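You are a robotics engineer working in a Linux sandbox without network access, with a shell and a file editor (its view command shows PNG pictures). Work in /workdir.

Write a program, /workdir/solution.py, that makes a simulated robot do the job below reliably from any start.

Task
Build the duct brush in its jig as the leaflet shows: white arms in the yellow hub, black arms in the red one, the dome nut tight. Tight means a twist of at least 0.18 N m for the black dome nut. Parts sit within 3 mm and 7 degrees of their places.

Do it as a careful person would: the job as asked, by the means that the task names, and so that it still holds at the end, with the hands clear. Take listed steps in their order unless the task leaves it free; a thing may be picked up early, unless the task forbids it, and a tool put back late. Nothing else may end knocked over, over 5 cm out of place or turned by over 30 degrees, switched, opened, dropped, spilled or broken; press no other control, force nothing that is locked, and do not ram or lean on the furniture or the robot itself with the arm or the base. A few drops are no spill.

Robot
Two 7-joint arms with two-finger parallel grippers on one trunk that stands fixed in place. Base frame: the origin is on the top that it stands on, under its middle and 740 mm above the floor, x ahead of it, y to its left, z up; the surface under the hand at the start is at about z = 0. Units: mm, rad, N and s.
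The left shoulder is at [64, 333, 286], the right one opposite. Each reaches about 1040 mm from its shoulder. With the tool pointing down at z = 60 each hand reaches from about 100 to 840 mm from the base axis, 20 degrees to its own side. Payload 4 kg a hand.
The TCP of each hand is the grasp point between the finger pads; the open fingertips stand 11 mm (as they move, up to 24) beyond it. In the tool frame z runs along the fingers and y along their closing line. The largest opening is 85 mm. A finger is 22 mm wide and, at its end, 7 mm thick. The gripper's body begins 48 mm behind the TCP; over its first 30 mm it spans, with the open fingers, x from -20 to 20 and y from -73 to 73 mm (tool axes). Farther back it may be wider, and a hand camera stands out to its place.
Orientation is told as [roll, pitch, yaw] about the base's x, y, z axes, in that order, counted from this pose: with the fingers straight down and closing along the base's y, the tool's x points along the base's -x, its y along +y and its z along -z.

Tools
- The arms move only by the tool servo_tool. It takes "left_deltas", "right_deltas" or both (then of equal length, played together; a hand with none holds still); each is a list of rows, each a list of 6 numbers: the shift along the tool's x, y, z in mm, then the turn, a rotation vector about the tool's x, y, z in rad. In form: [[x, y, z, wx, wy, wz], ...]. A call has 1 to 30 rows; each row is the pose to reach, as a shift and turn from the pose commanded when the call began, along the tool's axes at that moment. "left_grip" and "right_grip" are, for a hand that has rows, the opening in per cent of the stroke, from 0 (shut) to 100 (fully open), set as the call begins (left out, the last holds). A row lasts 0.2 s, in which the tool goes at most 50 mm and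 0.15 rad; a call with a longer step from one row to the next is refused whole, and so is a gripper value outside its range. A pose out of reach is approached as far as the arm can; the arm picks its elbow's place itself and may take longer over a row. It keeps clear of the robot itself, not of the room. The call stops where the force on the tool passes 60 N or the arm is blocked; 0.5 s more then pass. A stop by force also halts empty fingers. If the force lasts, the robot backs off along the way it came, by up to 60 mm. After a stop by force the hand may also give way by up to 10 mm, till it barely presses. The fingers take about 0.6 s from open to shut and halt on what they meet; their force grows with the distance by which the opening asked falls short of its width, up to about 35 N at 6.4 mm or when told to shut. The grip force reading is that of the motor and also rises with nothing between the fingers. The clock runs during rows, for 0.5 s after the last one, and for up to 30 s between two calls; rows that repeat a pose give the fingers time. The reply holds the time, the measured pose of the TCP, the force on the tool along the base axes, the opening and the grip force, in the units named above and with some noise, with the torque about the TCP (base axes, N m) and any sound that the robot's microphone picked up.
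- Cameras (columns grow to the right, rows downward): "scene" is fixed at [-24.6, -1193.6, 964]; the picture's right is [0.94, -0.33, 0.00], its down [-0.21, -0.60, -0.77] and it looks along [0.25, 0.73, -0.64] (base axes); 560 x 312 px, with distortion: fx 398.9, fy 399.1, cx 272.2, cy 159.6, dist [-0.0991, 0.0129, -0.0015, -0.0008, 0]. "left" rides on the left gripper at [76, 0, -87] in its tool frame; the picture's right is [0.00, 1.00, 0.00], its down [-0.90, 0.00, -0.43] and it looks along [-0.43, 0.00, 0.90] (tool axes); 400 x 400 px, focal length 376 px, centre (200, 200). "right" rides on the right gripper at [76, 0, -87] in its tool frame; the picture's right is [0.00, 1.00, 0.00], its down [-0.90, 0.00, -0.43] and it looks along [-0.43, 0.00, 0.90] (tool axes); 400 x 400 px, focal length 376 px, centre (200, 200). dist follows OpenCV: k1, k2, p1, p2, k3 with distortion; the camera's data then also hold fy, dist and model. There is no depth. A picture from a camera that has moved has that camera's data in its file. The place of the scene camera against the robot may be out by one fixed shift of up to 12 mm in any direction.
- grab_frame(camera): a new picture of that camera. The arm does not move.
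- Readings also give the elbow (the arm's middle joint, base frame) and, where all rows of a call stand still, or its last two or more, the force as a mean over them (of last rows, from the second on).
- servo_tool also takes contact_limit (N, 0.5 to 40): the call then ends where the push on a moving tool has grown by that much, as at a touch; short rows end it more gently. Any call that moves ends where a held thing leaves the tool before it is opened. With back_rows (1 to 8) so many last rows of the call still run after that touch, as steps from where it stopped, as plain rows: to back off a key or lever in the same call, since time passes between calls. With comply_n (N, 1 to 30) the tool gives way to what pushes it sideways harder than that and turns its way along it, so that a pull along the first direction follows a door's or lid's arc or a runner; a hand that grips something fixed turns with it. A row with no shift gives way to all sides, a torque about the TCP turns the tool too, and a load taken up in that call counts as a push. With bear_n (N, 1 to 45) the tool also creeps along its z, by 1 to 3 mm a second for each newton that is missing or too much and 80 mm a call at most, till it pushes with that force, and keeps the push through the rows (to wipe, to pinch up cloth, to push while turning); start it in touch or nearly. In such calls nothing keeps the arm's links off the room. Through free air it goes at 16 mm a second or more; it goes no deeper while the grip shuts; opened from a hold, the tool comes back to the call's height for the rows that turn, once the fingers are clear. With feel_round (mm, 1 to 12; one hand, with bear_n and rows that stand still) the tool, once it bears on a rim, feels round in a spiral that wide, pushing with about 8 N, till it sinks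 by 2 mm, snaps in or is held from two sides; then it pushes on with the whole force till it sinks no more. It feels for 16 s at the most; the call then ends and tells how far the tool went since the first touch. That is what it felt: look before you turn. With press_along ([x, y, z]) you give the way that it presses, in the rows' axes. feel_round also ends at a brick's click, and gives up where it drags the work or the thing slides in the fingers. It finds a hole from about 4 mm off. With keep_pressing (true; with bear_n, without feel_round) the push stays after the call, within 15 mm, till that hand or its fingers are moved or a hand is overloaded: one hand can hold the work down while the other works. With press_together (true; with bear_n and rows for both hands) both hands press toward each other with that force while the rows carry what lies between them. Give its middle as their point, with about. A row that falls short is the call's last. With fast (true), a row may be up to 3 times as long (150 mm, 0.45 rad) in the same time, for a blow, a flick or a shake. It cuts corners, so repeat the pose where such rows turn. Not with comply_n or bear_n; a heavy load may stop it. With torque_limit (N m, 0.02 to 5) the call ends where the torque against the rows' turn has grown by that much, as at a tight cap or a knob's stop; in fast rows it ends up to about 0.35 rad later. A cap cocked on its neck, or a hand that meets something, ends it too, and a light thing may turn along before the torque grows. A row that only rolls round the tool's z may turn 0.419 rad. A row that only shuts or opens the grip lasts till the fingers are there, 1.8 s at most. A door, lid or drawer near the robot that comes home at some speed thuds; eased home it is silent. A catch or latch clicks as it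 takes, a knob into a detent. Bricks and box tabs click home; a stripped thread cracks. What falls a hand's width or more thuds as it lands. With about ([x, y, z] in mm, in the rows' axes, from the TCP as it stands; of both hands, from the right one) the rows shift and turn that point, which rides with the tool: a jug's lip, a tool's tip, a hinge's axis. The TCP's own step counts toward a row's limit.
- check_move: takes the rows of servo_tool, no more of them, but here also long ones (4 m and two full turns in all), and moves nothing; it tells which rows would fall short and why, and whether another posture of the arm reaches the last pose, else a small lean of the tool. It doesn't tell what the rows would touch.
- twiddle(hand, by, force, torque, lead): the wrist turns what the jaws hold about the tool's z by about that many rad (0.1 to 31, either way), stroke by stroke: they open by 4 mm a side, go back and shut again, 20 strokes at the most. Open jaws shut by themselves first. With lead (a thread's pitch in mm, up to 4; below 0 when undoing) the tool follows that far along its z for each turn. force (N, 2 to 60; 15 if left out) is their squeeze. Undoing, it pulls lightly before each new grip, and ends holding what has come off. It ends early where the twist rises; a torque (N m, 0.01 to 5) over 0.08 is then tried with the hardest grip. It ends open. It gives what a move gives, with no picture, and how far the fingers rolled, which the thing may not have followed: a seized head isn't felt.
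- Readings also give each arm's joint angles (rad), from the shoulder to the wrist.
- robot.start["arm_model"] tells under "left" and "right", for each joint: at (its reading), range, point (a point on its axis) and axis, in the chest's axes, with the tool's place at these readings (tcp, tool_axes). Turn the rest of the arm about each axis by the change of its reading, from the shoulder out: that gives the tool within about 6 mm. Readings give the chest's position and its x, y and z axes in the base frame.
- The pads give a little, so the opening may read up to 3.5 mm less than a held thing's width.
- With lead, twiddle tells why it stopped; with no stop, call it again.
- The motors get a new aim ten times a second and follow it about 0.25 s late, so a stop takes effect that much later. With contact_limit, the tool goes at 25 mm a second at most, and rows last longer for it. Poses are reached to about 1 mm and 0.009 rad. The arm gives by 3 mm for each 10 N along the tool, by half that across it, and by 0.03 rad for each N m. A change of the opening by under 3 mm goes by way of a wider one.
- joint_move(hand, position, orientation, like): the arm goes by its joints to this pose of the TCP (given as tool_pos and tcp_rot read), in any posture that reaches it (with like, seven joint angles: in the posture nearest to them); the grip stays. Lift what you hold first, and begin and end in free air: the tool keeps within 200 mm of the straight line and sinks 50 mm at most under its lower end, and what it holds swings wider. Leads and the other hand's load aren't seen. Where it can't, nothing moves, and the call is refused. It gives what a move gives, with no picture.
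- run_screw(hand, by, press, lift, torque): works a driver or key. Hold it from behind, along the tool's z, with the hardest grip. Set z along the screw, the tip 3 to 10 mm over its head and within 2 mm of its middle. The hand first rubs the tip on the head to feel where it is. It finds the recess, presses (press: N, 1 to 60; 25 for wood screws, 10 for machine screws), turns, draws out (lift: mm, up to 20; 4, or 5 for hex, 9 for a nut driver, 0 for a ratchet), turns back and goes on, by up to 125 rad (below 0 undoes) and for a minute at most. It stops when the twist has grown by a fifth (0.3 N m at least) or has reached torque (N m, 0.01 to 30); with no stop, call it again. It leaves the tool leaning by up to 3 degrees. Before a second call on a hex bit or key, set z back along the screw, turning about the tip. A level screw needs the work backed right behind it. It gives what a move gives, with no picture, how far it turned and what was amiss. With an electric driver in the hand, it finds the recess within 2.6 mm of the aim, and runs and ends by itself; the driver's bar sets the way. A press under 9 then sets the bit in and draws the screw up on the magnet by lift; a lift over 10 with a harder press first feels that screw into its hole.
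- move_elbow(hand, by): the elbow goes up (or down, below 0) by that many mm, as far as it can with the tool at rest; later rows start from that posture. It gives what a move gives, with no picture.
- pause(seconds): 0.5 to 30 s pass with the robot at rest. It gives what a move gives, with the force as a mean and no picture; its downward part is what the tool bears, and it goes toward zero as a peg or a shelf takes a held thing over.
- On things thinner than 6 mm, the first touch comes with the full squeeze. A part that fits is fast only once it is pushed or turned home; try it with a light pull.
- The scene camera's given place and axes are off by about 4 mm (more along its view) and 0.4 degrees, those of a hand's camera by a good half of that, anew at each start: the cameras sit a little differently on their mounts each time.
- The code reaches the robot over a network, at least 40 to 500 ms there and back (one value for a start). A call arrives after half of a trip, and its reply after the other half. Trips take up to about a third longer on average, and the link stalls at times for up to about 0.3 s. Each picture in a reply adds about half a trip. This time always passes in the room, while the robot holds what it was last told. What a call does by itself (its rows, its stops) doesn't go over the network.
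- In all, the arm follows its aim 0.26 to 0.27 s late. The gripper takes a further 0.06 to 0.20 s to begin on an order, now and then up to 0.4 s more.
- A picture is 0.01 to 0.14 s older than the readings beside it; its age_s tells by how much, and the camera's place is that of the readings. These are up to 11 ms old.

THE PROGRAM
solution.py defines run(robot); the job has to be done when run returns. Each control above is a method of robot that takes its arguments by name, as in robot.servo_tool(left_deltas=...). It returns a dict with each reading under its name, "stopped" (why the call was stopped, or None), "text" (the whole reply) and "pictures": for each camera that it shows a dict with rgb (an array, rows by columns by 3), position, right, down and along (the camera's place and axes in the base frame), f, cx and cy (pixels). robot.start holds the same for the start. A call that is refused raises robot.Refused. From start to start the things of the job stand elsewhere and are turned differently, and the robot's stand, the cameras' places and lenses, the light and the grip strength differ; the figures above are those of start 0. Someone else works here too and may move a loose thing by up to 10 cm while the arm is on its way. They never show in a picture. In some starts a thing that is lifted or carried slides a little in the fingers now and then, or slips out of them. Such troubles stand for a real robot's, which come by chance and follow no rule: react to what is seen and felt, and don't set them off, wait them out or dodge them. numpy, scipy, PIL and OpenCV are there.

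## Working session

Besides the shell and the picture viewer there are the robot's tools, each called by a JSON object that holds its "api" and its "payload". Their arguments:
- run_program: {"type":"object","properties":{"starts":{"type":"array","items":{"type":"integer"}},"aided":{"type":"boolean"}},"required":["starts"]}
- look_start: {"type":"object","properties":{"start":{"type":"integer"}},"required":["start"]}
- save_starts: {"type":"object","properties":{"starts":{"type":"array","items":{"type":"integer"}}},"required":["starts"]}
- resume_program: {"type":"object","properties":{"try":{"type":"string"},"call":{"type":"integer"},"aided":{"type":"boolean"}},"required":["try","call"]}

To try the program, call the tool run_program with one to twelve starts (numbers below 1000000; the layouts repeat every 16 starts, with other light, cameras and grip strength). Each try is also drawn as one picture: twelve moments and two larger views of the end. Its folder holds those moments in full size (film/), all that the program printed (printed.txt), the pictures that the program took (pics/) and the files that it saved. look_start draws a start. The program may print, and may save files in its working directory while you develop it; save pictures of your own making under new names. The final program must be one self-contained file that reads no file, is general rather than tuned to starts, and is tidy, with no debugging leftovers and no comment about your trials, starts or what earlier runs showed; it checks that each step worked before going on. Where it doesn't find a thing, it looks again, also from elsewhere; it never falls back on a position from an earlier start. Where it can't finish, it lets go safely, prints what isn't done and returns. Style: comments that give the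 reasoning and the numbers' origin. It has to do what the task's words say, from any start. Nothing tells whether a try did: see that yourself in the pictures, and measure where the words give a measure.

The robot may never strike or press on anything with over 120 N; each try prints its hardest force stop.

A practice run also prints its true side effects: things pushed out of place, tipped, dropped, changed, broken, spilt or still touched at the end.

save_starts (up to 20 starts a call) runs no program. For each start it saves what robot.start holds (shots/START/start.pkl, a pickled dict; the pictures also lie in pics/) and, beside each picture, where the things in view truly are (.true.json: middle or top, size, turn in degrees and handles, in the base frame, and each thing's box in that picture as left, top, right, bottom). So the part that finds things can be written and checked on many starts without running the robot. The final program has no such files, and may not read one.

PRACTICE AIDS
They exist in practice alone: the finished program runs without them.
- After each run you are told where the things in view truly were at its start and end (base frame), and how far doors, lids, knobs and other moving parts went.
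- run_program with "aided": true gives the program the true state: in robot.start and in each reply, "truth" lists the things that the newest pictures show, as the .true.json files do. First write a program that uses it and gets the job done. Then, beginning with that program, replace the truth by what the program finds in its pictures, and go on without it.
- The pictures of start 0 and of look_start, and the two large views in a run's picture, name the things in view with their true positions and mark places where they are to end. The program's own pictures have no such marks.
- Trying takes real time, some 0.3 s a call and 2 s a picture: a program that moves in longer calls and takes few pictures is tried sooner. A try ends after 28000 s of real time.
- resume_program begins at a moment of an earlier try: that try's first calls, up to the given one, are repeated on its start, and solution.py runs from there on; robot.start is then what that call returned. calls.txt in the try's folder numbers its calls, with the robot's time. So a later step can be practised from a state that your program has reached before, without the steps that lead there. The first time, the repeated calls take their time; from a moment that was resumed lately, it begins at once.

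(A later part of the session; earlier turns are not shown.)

```bash
cd /workdir; ls; cat dev.sh build.sh; cat src/tail.py; grep STEP runs/023_start47/log.txt | tail -20; grep STEP runs/023_start54/log.txt
```

```text
__pycache__
build.sh
core.py
data
dev.sh
dv.py
ed.py
hook.py
hook_drop.py
lg.sh
lib0.py
meas.py
mont.py
ortho.py
pics
rp.py
runs
shots
solution.py
src
start0
v
xp.py
cd /workdir; sh build.sh; cat core.py src/tail.py > solution.py; python -m py_compile solution.py
cd /workdir; cat src/p[0-9].py > core.py


# ================= development only
import pickle as _pk, sys as _sys, os as _os, time as _time, traceback as _tb
np.set_printoptions(precision=1, suppress=True, linewidth=220)
_S = dict(n=0, t=0., truth={}, shots=[], b=None, wall=999, F=0)
_log = open('log.txt', 'w', buffering=1)
import builtins as _bi
def L(*a): _bi.print(f"[{_S['n']} {_S['t']:.0f}]", *a, file=_log)
def _who(k=2):
    f = _sys._getframe(k); out = []
    while f and len(out) < 3:
        n = f.f_code.co_name
        if n not in ('servo', 'move', 'go', 'call', '_call', 'w', 'shot', 'snap', 'steer', 'gets_to', 'persist', '<listcomp>') and not n.startswith('_'): out.append(n)
        f = f.f_back
    return '<'.join(out)
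def _desc(p): return f"{p.kind} {p.middle} yaw {np.degrees(heading(p.pose)):.1f} lean {np.degrees(lean(p.pose)):.1f} sup {p.support:.2f}"
def _kind(n):
    k = [k for k in ('jig', 'arbor', 'yellow', 'red', 'white', 'nut', 'disc', 'black') if k in n.replace('cover', '')]
    return k[0] if k else None
def _truth(p):
    c = [t for t in _S['truth'].values() if _kind(t['name']) == p.kind and 'centre' in t]
    if not c: return ''
    t = next((t for t in c if norm(np.array(t['centre']) - p.middle) < 25), c[0])
    return f" | TRUE yaw {t.get('yaw')} tilt {t.get('tilt')} d {p.middle - t['centre']}"
_call0 = Link.call
def _call(self, tool, **k):
    try: r = _call0(self, tool, **k)
    except Trouble as e:
        _S['n'] += 1; L('   REFUSED', tool, e, _who()); raise
    _S['n'] += 1; _S['t'] = r['time']
    if r['time'] > _S.get('cap', 4000): raise KeyboardInterrupt('cap')
    if tool == 'grab_frame' and r.get('truth'): _S['truth'] = dict(enumerate((r['truth'] + list(_S['truth'].values()))[:48]))
    h = k.get('hand') or k.get('camera') or ('left' if 'left_deltas' in k else 'right')
    b = _S['b']
    _S['el'] = max(_S.get('el', 0), r['left_elbow'][1]); _S['er'] = min(_S.get('er', 0), r['right_elbow'][1])
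    if b and b.bench.table is not None: _S['wall'] = min(b.bench.walls[2] - _S['el'], _S['er'] - b.bench.walls[1])
    if tool == 'check_move':
        if 'would meet' in r['text']: L('   check', h, r['text'][:200], _who())
        return r
    if tool == 'grab_frame':
        hand = [x for x in b.hands if x.name == h][0]
        p = r['pictures'][h]
        _S['shots'].append((_S['n'], h, {a: v for a, v in p.items() if a != 'rgb'}, hand.pose, hand.width, _who()))
        L('   shot', len(_S['shots']), h, np.array(r[h + '_tool_pos']), 'age', p.get('age_s'), _who()); return r
    o = {a: (round(v, 1) if isinstance(v, float) else v) for a, v in k.items() if 'deltas' not in a and a not in ('position', 'orientation', 'like', 'hand', 'press_along')}
    snd = [l for l in r['text'].split('\n') if 'sound' in l.lower() or 'thud' in l or 'click' in l]
    L('   ' + tool[:5], h[0], len(k.get(h + '_deltas', [])), np.array(r[h + '_tool_pos']), 'F', np.array(r[h + '_ft_force']), 'w', r[h + '_gripper_width'],
      'J3 %.2f el %.0f' % (r[h + '_joint angles'][2], r[h + '_elbow'][1]), o or '', 'STOP ' + r['stopped'] if r['stopped'] else '', snd or '', _who())
    return r
Link.call = _call
def _wrap(owner, name, after, before=None):
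    f = owner[name] if isinstance(owner, dict) else getattr(owner, name)
    static = not isinstance(owner, dict) and any(isinstance(c.__dict__.get(name), staticmethod) for c in owner.__mro__)
    def w(*a, **k):
        if before: before(*a, **k)
        r = f(*a, **k)
        if after: after(r, *a, **k)
        return r
    if isinstance(owner, dict): owner[name] = w
    else: setattr(owner, name, staticmethod(w) if static else w)
def _fit_after(r, part, views, *a, **k):
    who = _who(2)
    if not who.startswith(('measure', 'levelled', 'spot_astray')): L('  fit', who, _desc(r), 'moved', r.middle - part.middle, _truth(r))
_wrap(globals(), 'fit', _fit_after)
_wrap(globals(), 'measure', lambda r, g, *a, **k: 'spot_astray' in _who(2) or L('  measure', _desc(r), 'moved', r.middle - g.middle, _truth(r)))
_wrap(Bench, 'search', lambda r, s, v, wanted, *a: L('  search', wanted if len(wanted) == 1 else 'all', [f'{p.kind}{p.middle[:2].round()}{p.score:.2f}' for p in r]))
_wrap(Watcher, 'calibrate', lambda r, s, h: L('  mount', h.name, h.mount[:3, 3], np.degrees(rotvec(h.mount)) * 10, 'cast', h.cast * 100))
_wrap(Bench, 'learn', lambda r, s, v: L('  walls', np.array(s.walls)))
_wrap(Handler, 'close_on', None, lambda h, T, p, g: L(' close_on', h.name, p.kind, type(g).__name__, 'cost', round(g.cost, 1), 'slack %.2f' % h.slack(T[-1]), 'tilt %.0f' % np.degrees(np.arccos(-T[-1][2, 2])), [P[:3, 3] for P in T]))
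_wrap(Handler, 'set_aside', None, lambda s, p: L('SET ASIDE', _desc(p)))
_wrap(Handler, 'hand_over', None, lambda s, *a: L('HAND OVER'))
_wrap(Builder, 'seat', lambda r, s, h, T: L(' seated', h.pose[:3, 3] - T[:3, 3], 'turn %.1f' % np.degrees(rotvec(h.pose @ inv(T))[2])))
def _snap(s, step, *a):
    L('STEP', step.__name__, s.to_do[:1], 'cpu %.0f' % _time.process_time())
    if s.bench.table is not None:
        hs = [{k: v for k, v in h.__dict__.items() if k in ('aim', 'parked', 'cast', 'mount')} for h in s.hands]
        d = {k: v for k, v in s.__dict__.items() if k not in ('link', 'hands', 'bench', 'loose', 'built')}
        bench = {k: v for k, v in s.bench.__dict__.items() if k not in ('grid',)}
        _S.setdefault('states', {})[_S['n']] = (hs, d, [(p.kind, p.pose) for p in s.loose], [(p.kind, p.pose) for p in s.built])
        _S['bench'] = bench; _save()
def _save():
    _pk.dump(dict(shots=_S['shots'], states=_S.get('states'), bench=_S.get('bench'), start={k: v for k, v in _S['start'].items() if k != 'pictures'}), open('state.pkl', 'wb'))
_wrap(Builder, 'persist', None, _snap)
_T0 = Trouble.__init__
def _tinit(self, *a):
    _T0(self, *a); L('TROUBLE', a[0], _who(2))
Trouble.__init__ = _tinit
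_wrap(Workplace, '__init__', lambda r, s, robot: _S.update(b=s))
_run0 = run
def _resume(robot, folder, n):
    st = _pk.load(open(f'/workdir/{folder}/state.pkl', 'rb'))
    robot.start.update({k: v for k, v in st['start'].items() if k not in robot.start})
    hs, d, loose, built = st['states'][n]
    _S['n'] = n
    def prepare(s):
        s.__dict__.update(d); s.bench.__dict__.update(st['bench'])
        for h, x in zip(s.hands, hs): h.__dict__.update(x)
        s.loose, s.built = [Part(*p) for p in loose], [Part(*p) for p in built]
    Builder.prepare = prepare
def run(robot):
    if robot.start['time'] > 0:
        folder, n = open('/workdir/resume.txt').read().split(); _resume(robot, folder, int(n))
    _S['start'] = robot.start
    if _os.path.exists('/workdir/hook.py'): exec(open('/workdir/hook.py').read(), globals())
    try: _run0(robot)
    except (Exception, KeyboardInterrupt):
        L(_tb.format_exc()); print(_tb.format_exc()[-200:])
    finally:
        _save(); print('time %.0f calls %d shots %d cpu %.0f elbow-wall %.0f' % (_S['t'], _S['n'], len(_S['shots']), _time.process_time(), _S['wall']))
def _near(p):
    c = [t for t in _S['truth'].values() if _kind(t['name']) == p.kind and 'centre' in t]
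    if not c: return ''
    t = min(c[:16], key=lambda t: norm(np.array(t['centre']) - p.middle))
    return f" | NEAR {t['centre']} yaw {t.get('yaw')} tilt {t.get('tilt')}"
def _astray_after(r, kind, views, around, known, bench):
    L('  ASTRAY', kind, len(views), 'views', around, _desc(r) + _near(r) if r else None)
    _S.setdefault('hunts', []).append((_S['n'], kind, list(range(len(_S['shots']) - len(views) + 1, len(_S['shots']) + 1)), around, [(p.kind, p.pose) for p in known], r and r.pose, list(_S['truth'].values())))
    _pk.dump(_S['hunts'], open('hunts.pkl', 'wb'))
_wrap(globals(), 'spot_astray', _astray_after)
_wrap(Builder, 'unbuild', None, lambda s, p: 'review' in _who(2) or L('UNBUILD', _desc(p)))

_print0 = _bi.print
def print(*a):
    L('PRINT', *a)
    if not str(a[0]).startswith('A step'): _print0(*a)
    else: _print0(str(a[0]).replace('A step did not work: ', '').replace('; the commanded pose is now the measured one', '')[-48:], end=' | ')
[94 239] STEP clear_corners ['arbor'] cpu 26
[110 290] STEP add ['arbor'] cpu 31
[137 367] STEP add ['yellow'] cpu 33
[164 428] STEP add ['white'] cpu 35
[190 487] STEP add ['white'] cpu 38
[232 577] STEP add ['white'] cpu 44
[302 770] STEP add ['white'] cpu 59
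[331 835] STEP add ['white'] cpu 62
[355 895] STEP add ['white'] cpu 65
[400 995] STEP add ['red'] cpu 71
[495 1266] STEP add ['black'] cpu 102
[522 1332] STEP add ['black'] cpu 105
[734 1931] STEP add ['red'] cpu 148
[758 1984] STEP add ['black'] cpu 151
[787 2057] STEP add ['black'] cpu 154
[808 2111] STEP add ['black'] cpu 156
[858 2239] STEP add ['black'] cpu 164
[960 2549] STEP add ['black'] cpu 187
[986 2617] STEP add ['black'] cpu 189
[1028 2720] STEP add ['disc'] cpu 197
[0 0] STEP get_ready ['arbor'] cpu 1
[4 18] STEP first_survey ['arbor'] cpu 1
[88 170] STEP free_the_jig ['arbor'] cpu 23
[88 170] STEP clear_corners ['arbor'] cpu 23
[88 170] STEP add ['arbor'] cpu 23
[154 314] STEP add ['yellow'] cpu 32
[200 407] STEP add ['white'] cpu 36
[225 460] STEP add ['white'] cpu 39
[254 516] STEP add ['white'] cpu 42
[309 625] STEP add ['white'] cpu 51
[332 677] STEP add ['white'] cpu 54
[356 724] STEP add ['white'] cpu 57
[397 834] STEP add ['red'] cpu 63
```

```bash
cd /workdir; cat src/p1.py src/p2.py
```

```text
"""Builds the duct brush in its jig.

Units are mm, rad and N; a pose is a 4 x 4 matrix in the robot's base frame.
"""
from contextlib import suppress
from functools import cache
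from itertools import product

import cv2
import numpy as np
from scipy import ndimage
from scipy.spatial import cKDTree
from scipy.spatial.transform import Rotation

PI = np.pi
UP = np.array([0., 0., 1.])


class Trouble(Exception):
    """A step did not work; the text says what was seen or felt."""


# ---------------------------------------------------------------- poses

def shift(x=0., y=0., z=0.):
    T = np.eye(4)
    T[:3, 3] = x, y, z
    return T


def turn(x=0., y=0., z=0.):
    """The pose that only turns, by this rotation vector."""
    T = np.eye(4)
    T[:3, :3] = cv2.Rodrigues(np.array([x, y, z], float))[0]
    return T


def inv(T):
    U = np.eye(4)
    U[:3, :3] = T[:3, :3].T
    U[:3, 3] = -T[:3, 3] @ T[:3, :3]
    return U


def apply(T, points):
    return np.asarray(points) @ T[:3, :3].T + T[:3, 3]


def rotvec(T):
    return Rotation.from_matrix(T[:3, :3]).as_rotvec()


def norm(v):
    return np.linalg.norm(v, axis=-1)


def wrap(angle, period=2 * PI):
    return (angle + period / 2) % period - period / 2


def gap(A, B):
    """The distance and the angle between two poses."""
    return norm(A[:3, 3] - B[:3, 3]), norm(rotvec(inv(A) @ B))


def between(A, B, s):
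    D = inv(A) @ B
    return A @ shift(*D[:3, 3] * s) @ turn(*rotvec(D) * s)


def heading(T):
    return np.arctan2(T[1, 0], T[0, 0])


def lean(T):
    """The angle between a pose's z and the upright."""
    return np.arccos(np.clip(T[2, 2], -1, 1))


# Fingers straight down; the tool's x, and with it the camera, points along -x.
DOWN = np.diag([-1., 1., -1., 1.])


# ---------------------------------------------------------------- arms

class Hand:
    """One arm with its gripper and camera.

    Its moves are planned for the posture with the elbow straight up (third joint
    at zero), in which the joint angles follow from the pose in closed form.
    """

    def __init__(self, link, name):
        self.link, self.name = link, name
        self.side = 1 if name == 'left' else -1
        start = link.robot.start
        model = start['arm_model'][name]
        points = np.array(model['point'])
        self.shoulder = points[1] @ np.array(start['chest axes']) + start['chest position']
        self.upper = norm(points[3] - points[1])
        self.fore = norm(points[5] - points[3])
        self.reach = norm(np.array(model['tcp']) - points[5])
        self.range = np.array(model['range'])
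        roll, bend = self.side * UP, [0, 1, 0]
        self.axes = np.array([-roll, bend, roll, bend, roll, bend, roll])
        self.aim = self.pose      # rows count from the pose last commanded, not from the one read
        self.parked = False
        self.trail = []           # the routes it has taken since it last parked, gripped or let go
        self.cast = self.mount = None                 # its camera's colour cast and error on its mount
        self.part = self.grasp = self.hold = None     # what it holds, how, and that part's pose in the tool's frame

    def read(self, what):
        return self.link.last[f'{self.name}_{what}']

    @property
    def pose(self):
        T = shift(*self.read('tool_pos'))
        T[:3, :3] = Rotation.from_euler('xyz', self.read('tcp_rot')).as_matrix()
        return T @ DOWN

    @property
    def width(self):
        return self.read('gripper_width')

    @property
    def askew(self):
        """Whether the elbow has wandered far from straight up."""
        return abs(self.read('joint angles')[2]) > 0.4

    def joints(self, T):
        """The joint angles for a pose, or None where the wrist is out of reach."""
        d = T[:3, 3] - self.reach * T[:3, 2] - self.shoulder
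        a, b, c = self.upper, self.fore, norm(d)
        if not a - b < c < a + b:
            return None
        azimuth = np.arctan2(d[1], d[0])
        bend = PI - np.arccos((a * a + b * b - c * c) / (2 * a * b))
        lift = np.arctan2(norm(d[:2]), d[2]) - np.arccos((a * a + c * c - b * b) / (2 * a * c))
        M = (turn(z=azimuth) @ turn(y=lift + bend))[:3, :3].T @ T[:3, :3] * [-1, -1, 1]
        return np.array([-self.side * azimuth, lift, 0, bend,
                         self.side * np.arctan2(M[1, 2], M[0, 2]), np.arccos(np.clip(M[2, 2], -1, 1)),
                         self.side * np.arctan2(M[2, 1], -M[2, 0])])

    def frames(self, q):
        """The frame of each joint, and last the tool's; in turn the joints roll about their z and bend about their y."""
        frames = [shift(*self.shoulder)]
        for i, length in enumerate((0, self.upper, 0, self.fore, 0, 0, self.reach)):
            frames.append(frames[-1] @ turn(*self.axes[i] * q[i]) @ shift(z=length))
        return frames[:7] + [frames[7] @ turn(z=PI)]

    def chain(self, q):
        """The elbow, the wrist and the tool's pose at these joint angles."""
        frames = self.frames(q)
        return frames[2][:3, 3], frames[4][:3, 3], frames[7]

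    def elbows(self, poses):
        """Where the elbow will be at each of these poses: servo_tool takes the least joint motion for each step."""
        q, found = np.array(self.read('joint angles')), []
        error = self.read('elbow') - self.chain(q)[0]
        for A, B in zip([self.aim, *poses], poses):
            for s in np.linspace(0, 1, int(gap(A, B)[0] / 25) + 3)[1:]:
                *frames, tool = self.frames(q)
                axes = [frame[:3, :3] @ axis for frame, axis in zip(frames, self.axes)]
                slopes = np.array([[*np.cross(axis, tool[:3, 3] - frame[:3, 3]), *axis] for frame, axis in zip(frames, axes)])
                T = between(A, B, s)
                q = q + np.linalg.pinv(slopes.T) @ np.r_[T[:3, 3] - tool[:3, 3], rotvec(T @ inv(tool))]
            found.append(self.chain(q)[0] + error)
        return np.array(found)

    def slack(self, T):
        """How far (rad) a pose keeps from the joints' stops and from a stretched arm or wrist."""
        q = self.joints(T)
        if q is None:
            return -1.
        room = np.minimum(q - self.range[:, 0], self.range[:, 1] - q)
        room[[0, 4, 6]] -= 0.2      # these three take up the elbow's sideways wander
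        room[3] *= 3                # the elbow's bend is not touched by it
        return min(room.min(), q[3] - 0.3, q[5] - 0.25)

    def path(self, A, B):
        """Poses from A to B along which every joint turns evenly, so that none meets its stop."""
        a, b = self.joints(A), self.joints(B)
        n = int(np.abs(b - a).max() / 0.12) + 1
        return [self.chain(a + (b - a) * (i + 1) / n)[2] for i in range(n)]

    def rows(self, poses):
        steps = [inv(self.aim) @ T for T in poses]
        return {f'{self.name}_deltas': [[float(v) for v in (*D[:3, 3], *rotvec(D))] for D in steps]}

    def can_follow(self, poses):
        """Asks the robot whether the arm would get through these poses without meeting the robot itself."""
        some = [poses[round(i)] for i in np.linspace(0, len(poses) - 1, min(len(poses), 30))]
        return 'would meet' not in self.link.call('check_move', **self.rows(some))['text']

    def servo(self, poses, grip=None, **options):
        """One servo call with a row for each pose; grip is the opening in mm. Returns why it stopped."""
        options.update(self.rows(poses))
        if grip is not None:
            options[f'{self.name}_grip'] = float(np.clip(grip / 0.85, 0, 100))
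        stopped = self.link.call('servo_tool', **options)['stopped']
        if stopped or 'bear_n' in options or 'comply_n' in options:
            self.aim = self.pose
            return stopped
        # Poses are reached to about 1 mm and 0.009 rad; a miss beyond that means that the aim was misjudged.
        far, angle = gap(self.pose, poses[-1])
        self.aim = between(self.pose, poses[-1], 0.7 / max(1, far, angle / 0.009))
        return 'the arm fell short' if far > 12 or angle > 0.1 else None

    def move(self, *poses, grip=None, step=45., **options):
        """Goes through the poses in straight lines, step mm a row; returns why it stopped, or None."""
        todo = list(poses)
        while todo:
            at, rows = self.aim, []
            # A call ends before its turn nears half a circle, where rotation vectors jump.
            while todo and len(rows) < 30 and gap(self.aim, at)[1] < 2.6:
                far, angle = gap(at, todo[0])
                n = int(max(far / step, angle / 0.135)) + 1
                at = between(at, todo[0], 1 / n)
                rows.append(at)
                if n == 1:
                    todo.pop(0)
            stopped = self.servo(rows, grip, **options)
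            if stopped:
                return stopped
        return None

    def go(self, *poses, **options):
        """A move through free air."""
        if stopped := self.move(*poses, **options):
            raise Trouble(f'the {self.name} hand was stopped: {stopped}')

    def grip(self, opening):
        self.servo([self.aim], opening)

    def swing(self, T):
        """Goes to a pose by the joints, which also sets the elbow straight up again."""
        self.link.call('joint_move', hand=self.name, position=T[:3, 3].tolist(), like=self.joints(T).tolist(),
                       orientation=Rotation.from_matrix((T @ DOWN)[:3, :3]).as_euler('xyz').tolist())
        self.aim = T if gap(self.pose, T)[0] < 3 else self.pose

    def shot(self):
        return self.link.call('grab_frame', camera=self.name)['pictures'][self.name], self.pose, self.width


class Link:
    """The robot with its latest readings."""

    def __init__(self, robot):
        self.robot, self.last = robot, robot.start

    def call(self, tool, **arguments):
        try:
            reply = getattr(self.robot, tool)(**arguments)
        except self.robot.Refused as refusal:
            raise Trouble(f'{tool} was refused: {refusal}') from None
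        self.last = {**self.last, **reply}
        return self.last


# ---------------------------------------------------------------- shapes
# All sizes were measured from close pictures. Every shape is a list of convex pieces, each
# given by its corners. A part's frame lies in the middle of its foot, with z up as it is built in.

def ring(radius, *heights, n=48):
    a = np.arange(n) * 2 * PI / n
    return np.vstack([np.c_[radius * np.cos(a), radius * np.sin(a), np.full(n, z)] for z in heights])


def hexagon(*heights, across=12.):
    """The arbor's section, with one flat facing x."""
    return apply(turn(z=PI / 6), ring(across / np.sqrt(3), *heights, n=6))


def box(xs, ys, zs):
    return np.array([[x, y, z] for x in xs for y in ys for z in zs], float)


def fingertip(opening):
    """How far the fingertips stand beyond the TCP (felt on the table)."""
    return np.interp(opening, [0, 12, 30, 42, 60, 85], [24, 24.5, 23.7, 22.1, 18.5, 11])


def finger_pieces(opening):
    """Pad, finger, knuckle and linkage of both sides, in the tool's frame."""
    y, tip, part = opening / 2, fingertip(opening), opening / 85
    linkage = [[x, *yz] for x in (-14, 14) for yz in ((y + 15, tip - 42), (20, -85), (y + 31, tip - 46),
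                                                      (62 + 8 * part, -60 - 24 * part))]
    pieces = [box((-11, 11), (y, y + 7), (tip - 37.5, tip)), box((-8, 8), (y + 7, y + 16), (tip - 42, tip - 11)),
              box((-19.5, 19.5), (y + 2, y + 19), (-55, tip - 37)), np.array(linkage)]
    return [piece * [1, side, 1] for piece in pieces for side in (1, -1)]


# Palm, wrist and hand camera.
BODY_PIECES = [box((-20, 20), (-38, 38), (-78, -48)), box((-40, 40), (-40, 40), (-310, -78)),
               box((40, 100), (-48, 48), (-125, -78))]
CAMERA = np.array([76., 0., -87.])
GAZE = np.array([-0.432, 0., 0.902])

ARMS, HUBS = ('white', 'black'), ('yellow', 'red')
PLATES = dict(yellow=15.8, red=15.8, disc=4.2)      # their thickness
PLATE_RADIUS = 48.7
NAMES = dict(jig='jig', arbor='arbor', yellow='yellow hub', red='red hub', white='white arm',
             black='black arm', disc='cover disc', nut='dome nut')
BRUSH_RADIUS, BRUSH_TOP = 124., 110.
POCKET_RADIUS, POCKET_FLOOR = 36., 4.
BOARD = 9.      # the thickness of the two boards on which most parts lie
# The red hub's pockets lie between the flats of its bore, the yellow hub's face them.
POCKETS = {kind: [turn(z=first + k * PI / 3) @ shift(POCKET_RADIUS, 0, POCKET_FLOOR) for k in range(6)]
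           for kind, first in (('yellow', 0.), ('red', PI / 6))}
BLOCK = box((-8, 8), (-6, 6), (0, 24))
WIRE = shift(z=18) @ turn(y=PI / 2)     # its z runs along an arm's wire
BRISTLES = apply(WIRE, ring(11.5, 21, 86, n=16))
DOME = np.vstack([ring(15.4, 0, 14, n=24)] +
                 [ring(15.7 * np.cos(a), 17 + 16 * np.sin(a), n=24) for a in np.linspace(0, 1.2, 6)])
SOLIDS = dict(
    jig=[ring(65, 0, 15), np.vstack([ring(24, 15), ring(20, 42)])],
    arbor=[hexagon(0, 22), ring(16, 22, 27, n=24), hexagon(27, 83), ring(4, 83, 115, n=12)],
    disc=[ring(PLATE_RADIUS, 0, PLATES['disc']), ring(13, 4, 17, n=24)], nut=[DOME],
    **{kind: [ring(PLATE_RADIUS, 0, PLATES[kind]), ring(13, 16, 28, n=24)] for kind in HUBS},
    **{kind: [BLOCK, BRISTLES, apply(WIRE, ring(1.5, 8, 21, n=4))] for kind in ARMS})


def turned_over(kind):
    """The pose that leaves a plate where it is, with its boss on the other side."""
    return shift(z=PLATES[kind]) @ turn(x=PI)


class Part:
    def __init__(self, kind, pose):
        self.kind, self.pose = kind, pose
        self.support = 0.       # the share of its outline that was found in the pictures
        self.tried = []         # the (hand, grasp) pairs already used on it
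        self.astray = False     # it fell, or lies among other things, and its pose is only roughly known

    @property
    def middle(self):
        low, high = (f(np.vstack(SOLIDS[self.kind]), 0) for f in (np.min, np.max))
        return apply(self.pose, (low + high) / 2)

    @property
    def upright(self):
        return lean(self.pose) < 0.45

    @property
    def upside_down(self):
        return lean(self.pose) > 2

    def solids(self):
        return [apply(self.pose, piece) for piece in SOLIDS[self.kind]]

    def bulk(self):
        """Points on and in the part."""
        return np.vstack([piece * s + piece.mean(0) * (1 - s) for piece in self.solids() for s in (1, 0.6, 0.2)])

    def distance(self, other):
        """The gap between two parts, seen from above."""
        return cKDTree(self.bulk()[:, :2]).query(other.bulk()[:, :2])[0].min()


# ---------------------------------------------------------------- pictures

def ramp(x, zero, one):
    return np.clip((x - zero) / (one - zero), 0, 1)


def blur(image, sigma):
    return cv2.GaussianBlur(image, (0, 0), sigma)


def chroma(rgb):
    """log(R / G) and log(B / G), which shade and exposure leave alone."""
    logs = np.log(blur(rgb.astype(np.float32), 0.9) + 4)
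    return logs[..., 0] - logs[..., 1], logs[..., 2] - logs[..., 1]


def colour_cast(pictures):
    """A camera's colour cast, from the table's green, which lies at (-0.14, -0.11) without one."""
    both = np.concatenate([np.stack(chroma(p['rgb']), -1)[:250].reshape(-1, 2) for p in pictures])
    # The grey fingers in the lower corners say roughly where grey lies; the table is far larger.
    grey = np.median(np.concatenate([np.stack(chroma(p['rgb']), -1)[310:380, [8, 16, 384, 392]].reshape(-1, 2)
                                     for p in pictures]), 0)
    green = grey + [-0.14, -0.11]
    for radius in (0.09, 0.06, 0.05, 0.05):
        green = np.median(both[norm(both - green) < radius], 0)
    return green - [-0.14, -0.11]


class View:
    """A hand camera's picture, with maps (0 to 1) of what each pixel shows."""

    def __init__(self, picture, tool, opening, cast, mount):
        self.told = shift(*picture['position'])
        self.told[:3, :3] = Rotation.from_matrix(np.c_[picture['right'], picture['down'], picture['along']]).as_matrix()
        self.tool, self.opening = tool, opening
        self.f, self.centre = picture['f'], np.array([picture['cx'], picture['cy']]) - 0.5
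        rgb = picture['rgb'].astype(np.float32)
        self.shape = rgb.shape[:2]
        self.place(mount)

        u, v = (c - np.float32(k) for c, k in zip(chroma(rgb), cast))
        # The table (-0.14, -0.11), the boards (0.16, -0.29) and their blends lie on one line;
        # greyness is the distance from it, 1 at the colourless parts.
        greyness = (0.51 * u + 0.86 * v) / 0.166 + 1
        yellow, red = ramp(v, -0.5, -0.8), ramp(u + 0.5 * v, 0.25, 0.65)
        blue = ramp(v - 0.6 * u, 0.12, 0.3)
        grey = ramp(greyness, 0.2, 0.8) * (1 - red) * (1 - blue)
        ground = ramp(greyness, 0.65, 0.35) * (1 - yellow)
        # Table and boards are about as bright in green, so that channel scales the brightness.
        level = np.median(rgb[..., 1][self.free & (ground >= min(0.5, ground[self.free].max()))])
        self.rgb = blur(rgb / level, 0.5)
        light = self.rgb[..., 1]
        wood = ground * ramp(u - 0.6 * v, 0.05, 0.2)
        self.maps = dict(yellow=yellow, red=red, blue=blue, grey=grey, ground=ground, light=light,
                         wood=wood, green=(ground - wood) * ramp(light, 0.45, 0.65), dark=ramp(light, 0.9, 0.1),
                         white=grey * ramp(light, 0.55, 0.95), black=ramp(light, 1.0, 0.6) * (0.15 + 0.85 * grey))
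        self.maps['seam'] = ramp(np.abs(light - blur(light, 1.5)) / (blur(light, 1.5) + 0.02), 0.03, 0.2)
        for kind in ARMS:       # bristles stand in rows 3 mm apart
            self.maps[kind + ' fuzz'] = blur(self.maps[kind], 2.2)

    def place(self, mount):
        """Sets the camera's error on its mount (None while unknown) and masks the fingers."""
        self.pose = self.told if mount is None else self.told @ mount
        # A mount that is 5 mm off moves the fingers by 20 pixels.
        self.free = self.beside([apply(self.tool, piece) for piece in finger_pieces(self.opening)],
                                20 if mount is None else 2)

    def beside(self, pieces, margin):
        """The pixels that keep this many pixels from the pieces."""
        hidden = np.zeros(self.shape, np.uint8)
        for piece in pieces:
            cv2.fillConvexPoly(hidden, cv2.convexHull(np.int32(self.project(piece))), 1)
        return cv2.dilate(hidden, np.ones((2 * margin + 1,) * 2, np.uint8)) == 0

    def project(self, points, pose=None):
        local = apply(inv(self.pose if pose is None else pose), points)
        return local[..., :2] / np.maximum(local[..., 2:], 5) * self.f + self.centre

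    def sample(self, image, pixels):
        pixels = np.float32(pixels)
        return cv2.remap(image, pixels[..., 0], pixels[..., 1], cv2.INTER_LINEAR, borderMode=cv2.BORDER_REPLICATE)

    def shows(self, pixels, border=4):
        size = np.array(self.shape[::-1])
        cells = np.clip(np.round(pixels).astype(int), 0, size - 1)
        return ((pixels > border) & (pixels < size - 1 - border)).all(-1) & self.free[cells[..., 1], cells[..., 0]]


class Grid:
    """A map of the table; columns run along x and rows along y."""

    def __init__(self, low, high, cell):
        self.low, self.cell = np.array(low, float), cell
        self.size = tuple(int(n) for n in (np.array(high) - self.low) / cell + 1)
        self.xy = np.stack(np.meshgrid(*[self.low[i] + cell * np.arange(self.size[i]) for i in (0, 1)]), -1)

    def blank(self):
        return np.zeros(self.size[::-1], np.float32)

    def cells(self, points):
        return (np.asarray(points)[..., :2] - self.low) / self.cell

    def at(self, image, points):
        cells = np.clip(np.round(self.cells(points)).astype(int), 0, np.array(self.size) - 1)
        return image[cells[..., 1], cells[..., 0]]

    def footprint(self, piece, grow=0.):
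        mask = np.zeros(self.size[::-1], np.uint8)
        hull = cv2.convexHull(np.int32(self.cells(piece) * 8))
        cv2.fillConvexPoly(mask, hull, 1, shift=3)
        if grow:
            cv2.polylines(mask, [hull], True, 1, max(1, round(2 * grow / self.cell)), shift=3)
        return mask > 0

    def homography(self, view, z):
        """From the cells, lying on the level z, to the view's pixels."""
        world = np.array([[self.cell, 0, self.low[0]], [0, self.cell, self.low[1]], [0, 0, z], [0, 0, 1]])
        lens = np.array([[view.f, 0, view.centre[0]], [0, view.f, view.centre[1]], [0, 0, 1]])
        return lens @ (inv(view.pose) @ world)[:3]

    def lay(self, view, image, z):
        """The image as it would lie on the level z; zero where the view does not show that level."""
        return cv2.warpPerspective(np.float32(image), self.homography(view, z), self.size,
                                   flags=cv2.INTER_LINEAR | cv2.WARP_INVERSE_MAP)

    def picture(self, view, mask, z):
        """The view's pixels that show a mask of the cells, lying on the level z."""
        return cv2.warpPerspective(np.uint8(mask), self.homography(view, z), view.shape[::-1]) > 0

    def mosaic(self, views, names, z, covers=()):
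        """The mean of the views' maps on the level z; steep sight counts most, as it has least parallax."""
        sums, total = {name: self.blank() for name in names}, self.blank()
        for view in views:
            slant = norm(self.xy - view.pose[:2, 3]) / (view.pose[2, 3] - z)
            weight, shown = np.float32(1 / (1 + (slant / 0.4) ** 4)), view.free & view.beside(covers, 3)
            total += weight * self.lay(view, shown, z)
            for name in names:
                sums[name] += weight * self.lay(view, view.maps[name] * shown, z)
        return {name: image / (total + 1e-4) for name, image in sums.items()}, total > 0.01


# ---------------------------------------------------------------- finding parts

def patch(xs, ys):
    """Points that fill a rectangle and its mirror image across the x axis."""
    points = box(np.arange(xs[0], xs[1] + 0.1), np.arange(ys[0], ys[1] + 0.1), [0])
    return np.vstack([points, points * [1, -1, 1]])


def annulus(inner, outer):
    points = patch((-outer, outer), (0, outer))
    return points[(norm(points) >= inner) & (norm(points) <= outer)]


# How each part looks from above: its pose on the table, the number of headings to try, and marks.
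# A mark is a map, where it is high, where it is low, and how much the latter counts; the marks multiply.
LYING_ARBOR = shift(z=19.3) @ turn(y=PI / 2 + 0.136) @ turn(z=PI / 2)      # it rests on its flange and on its tip
LOOKS = dict(
    jig=[(shift(), 1, [('blue', annulus(10, 58), annulus(71, 77), 1.)])],
    disc=[(shift(), 1, [('grey', annulus(16, 43), annulus(54, 60), 1.)])],
    nut=[(shift(), 1, [('black', annulus(0, 12), annulus(22, 27), 1.)])],
    arbor=[(shift(), 1, [('white', annulus(9, 14), annulus(20, 25), 1.)]),
           (LYING_ARBOR, 90, [('white', patch((2, 112), (0, 2)), patch((34, 112), (11, 15)), 1.),
                              ('white', patch((22, 27), (0, 9)), patch((36, 46), (11, 15)), 0.5)])],
    **{kind: [(shift(), 1, [(kind, annulus(0, 44), annulus(54, 60), 1.)])] for kind in HUBS},
    **{kind: [(shift(), 72, [(kind, patch((24, 82), (3, 9)),
                              np.vstack([patch((24, 82), (16, 19)), patch((91, 97), (0, 10))]), 1.),
                             ('white', patch((-5, 5), (0, 4)),
                              np.vstack([patch((11, 16), (5, 10)), patch((-16, -12), (0, 5))]), 1.)])]
       for kind in ARMS})
MOSAIC_MAPS = ('blue', 'grey', 'white', 'black', 'yellow', 'red', 'wood', 'green', 'ground')
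MOSAIC_LEVEL = 22.      # about the height of what shows of most parts


def match(grid, maps, marks, headings):
    """For each cell the best score of a part's marks, and the heading that gives it."""
    best, best_heading = grid.blank(), grid.blank()
    for angle in np.arange(headings) * 2 * PI / headings:
        score = 1.
        for name, high, low, weight in marks:
            cells = np.round(apply(turn(z=angle), np.vstack([high, low]))[:, :2] / grid.cell).astype(int)
            corner = np.minimum(cells.min(0), 0)
            kernel = np.zeros((np.maximum(cells.max(0), 0) - corner + 1)[::-1], np.float32)
            np.add.at(kernel, tuple((cells - corner).T[::-1]),
                      np.r_[np.full(len(high), 1 / len(high)), np.full(len(low), -weight / len(low))])
            answer = cv2.filter2D(maps[name], -1, kernel, anchor=tuple(int(c) for c in -corner),
                                  borderType=cv2.BORDER_CONSTANT)
            score = score * np.clip(answer, 0, 1) ** (1 / len(marks))
        best_heading[score > best] = angle
        best = np.maximum(best, score)
    return best, best_heading


def find(grid, maps, wanted, around=None, trust=1.):
    """The likeliest parts, up to so many of each kind, to about 4 mm; those near the point around are favoured."""
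    trust = grid.blank() + trust
    favour = trust if around is None else trust * (1 - norm(grid.xy - around[:2]) / 600)
    answers = [(kind, rest, *match(grid, maps, marks, headings))
               for kind, count in wanted.items() if count for rest, headings, marks in LOOKS[kind]]
    on_board = blur(maps['wood'], 12 / grid.cell) > 0.5 * blur(maps['ground'], 12 / grid.cell)
    parts = []
    while answers:
        kind, rest, score, headings = max(answers, key=lambda a: (a[2] * favour).max())
        cell = np.unravel_index((score * favour).argmax(), score.shape)
        if score[cell] * trust[cell] < 0.45:        # true parts score 0.65 or more
            break
        part = Part(kind, shift(*grid.xy[cell], BOARD * on_board[cell]) @ turn(z=headings[cell]) @ rest)
        part.score = score[cell]
        parts.append(part)
        if sum(p.kind == kind for p in parts) == wanted[kind]:
            answers = [a for a in answers if a[0] != kind]
        # No other part can lie on this one, though bristles may reach over a plate.
        covered = np.any([grid.footprint(piece, 5) for piece in part.solids()], 0)
        for other, other_rest, other_score, other_headings in answers:
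            other_score[covered] = 0
            if other_rest is LYING_ARBOR or other in ARMS:
                for reach in (30,) if kind in ('jig', 'disc', *HUBS) else (30, 55, 80):
                    other_score[grid.at(covered, grid.xy + reach * np.stack(
                        [np.cos(other_headings), np.sin(other_headings)], -1))] = 0
    return parts
```

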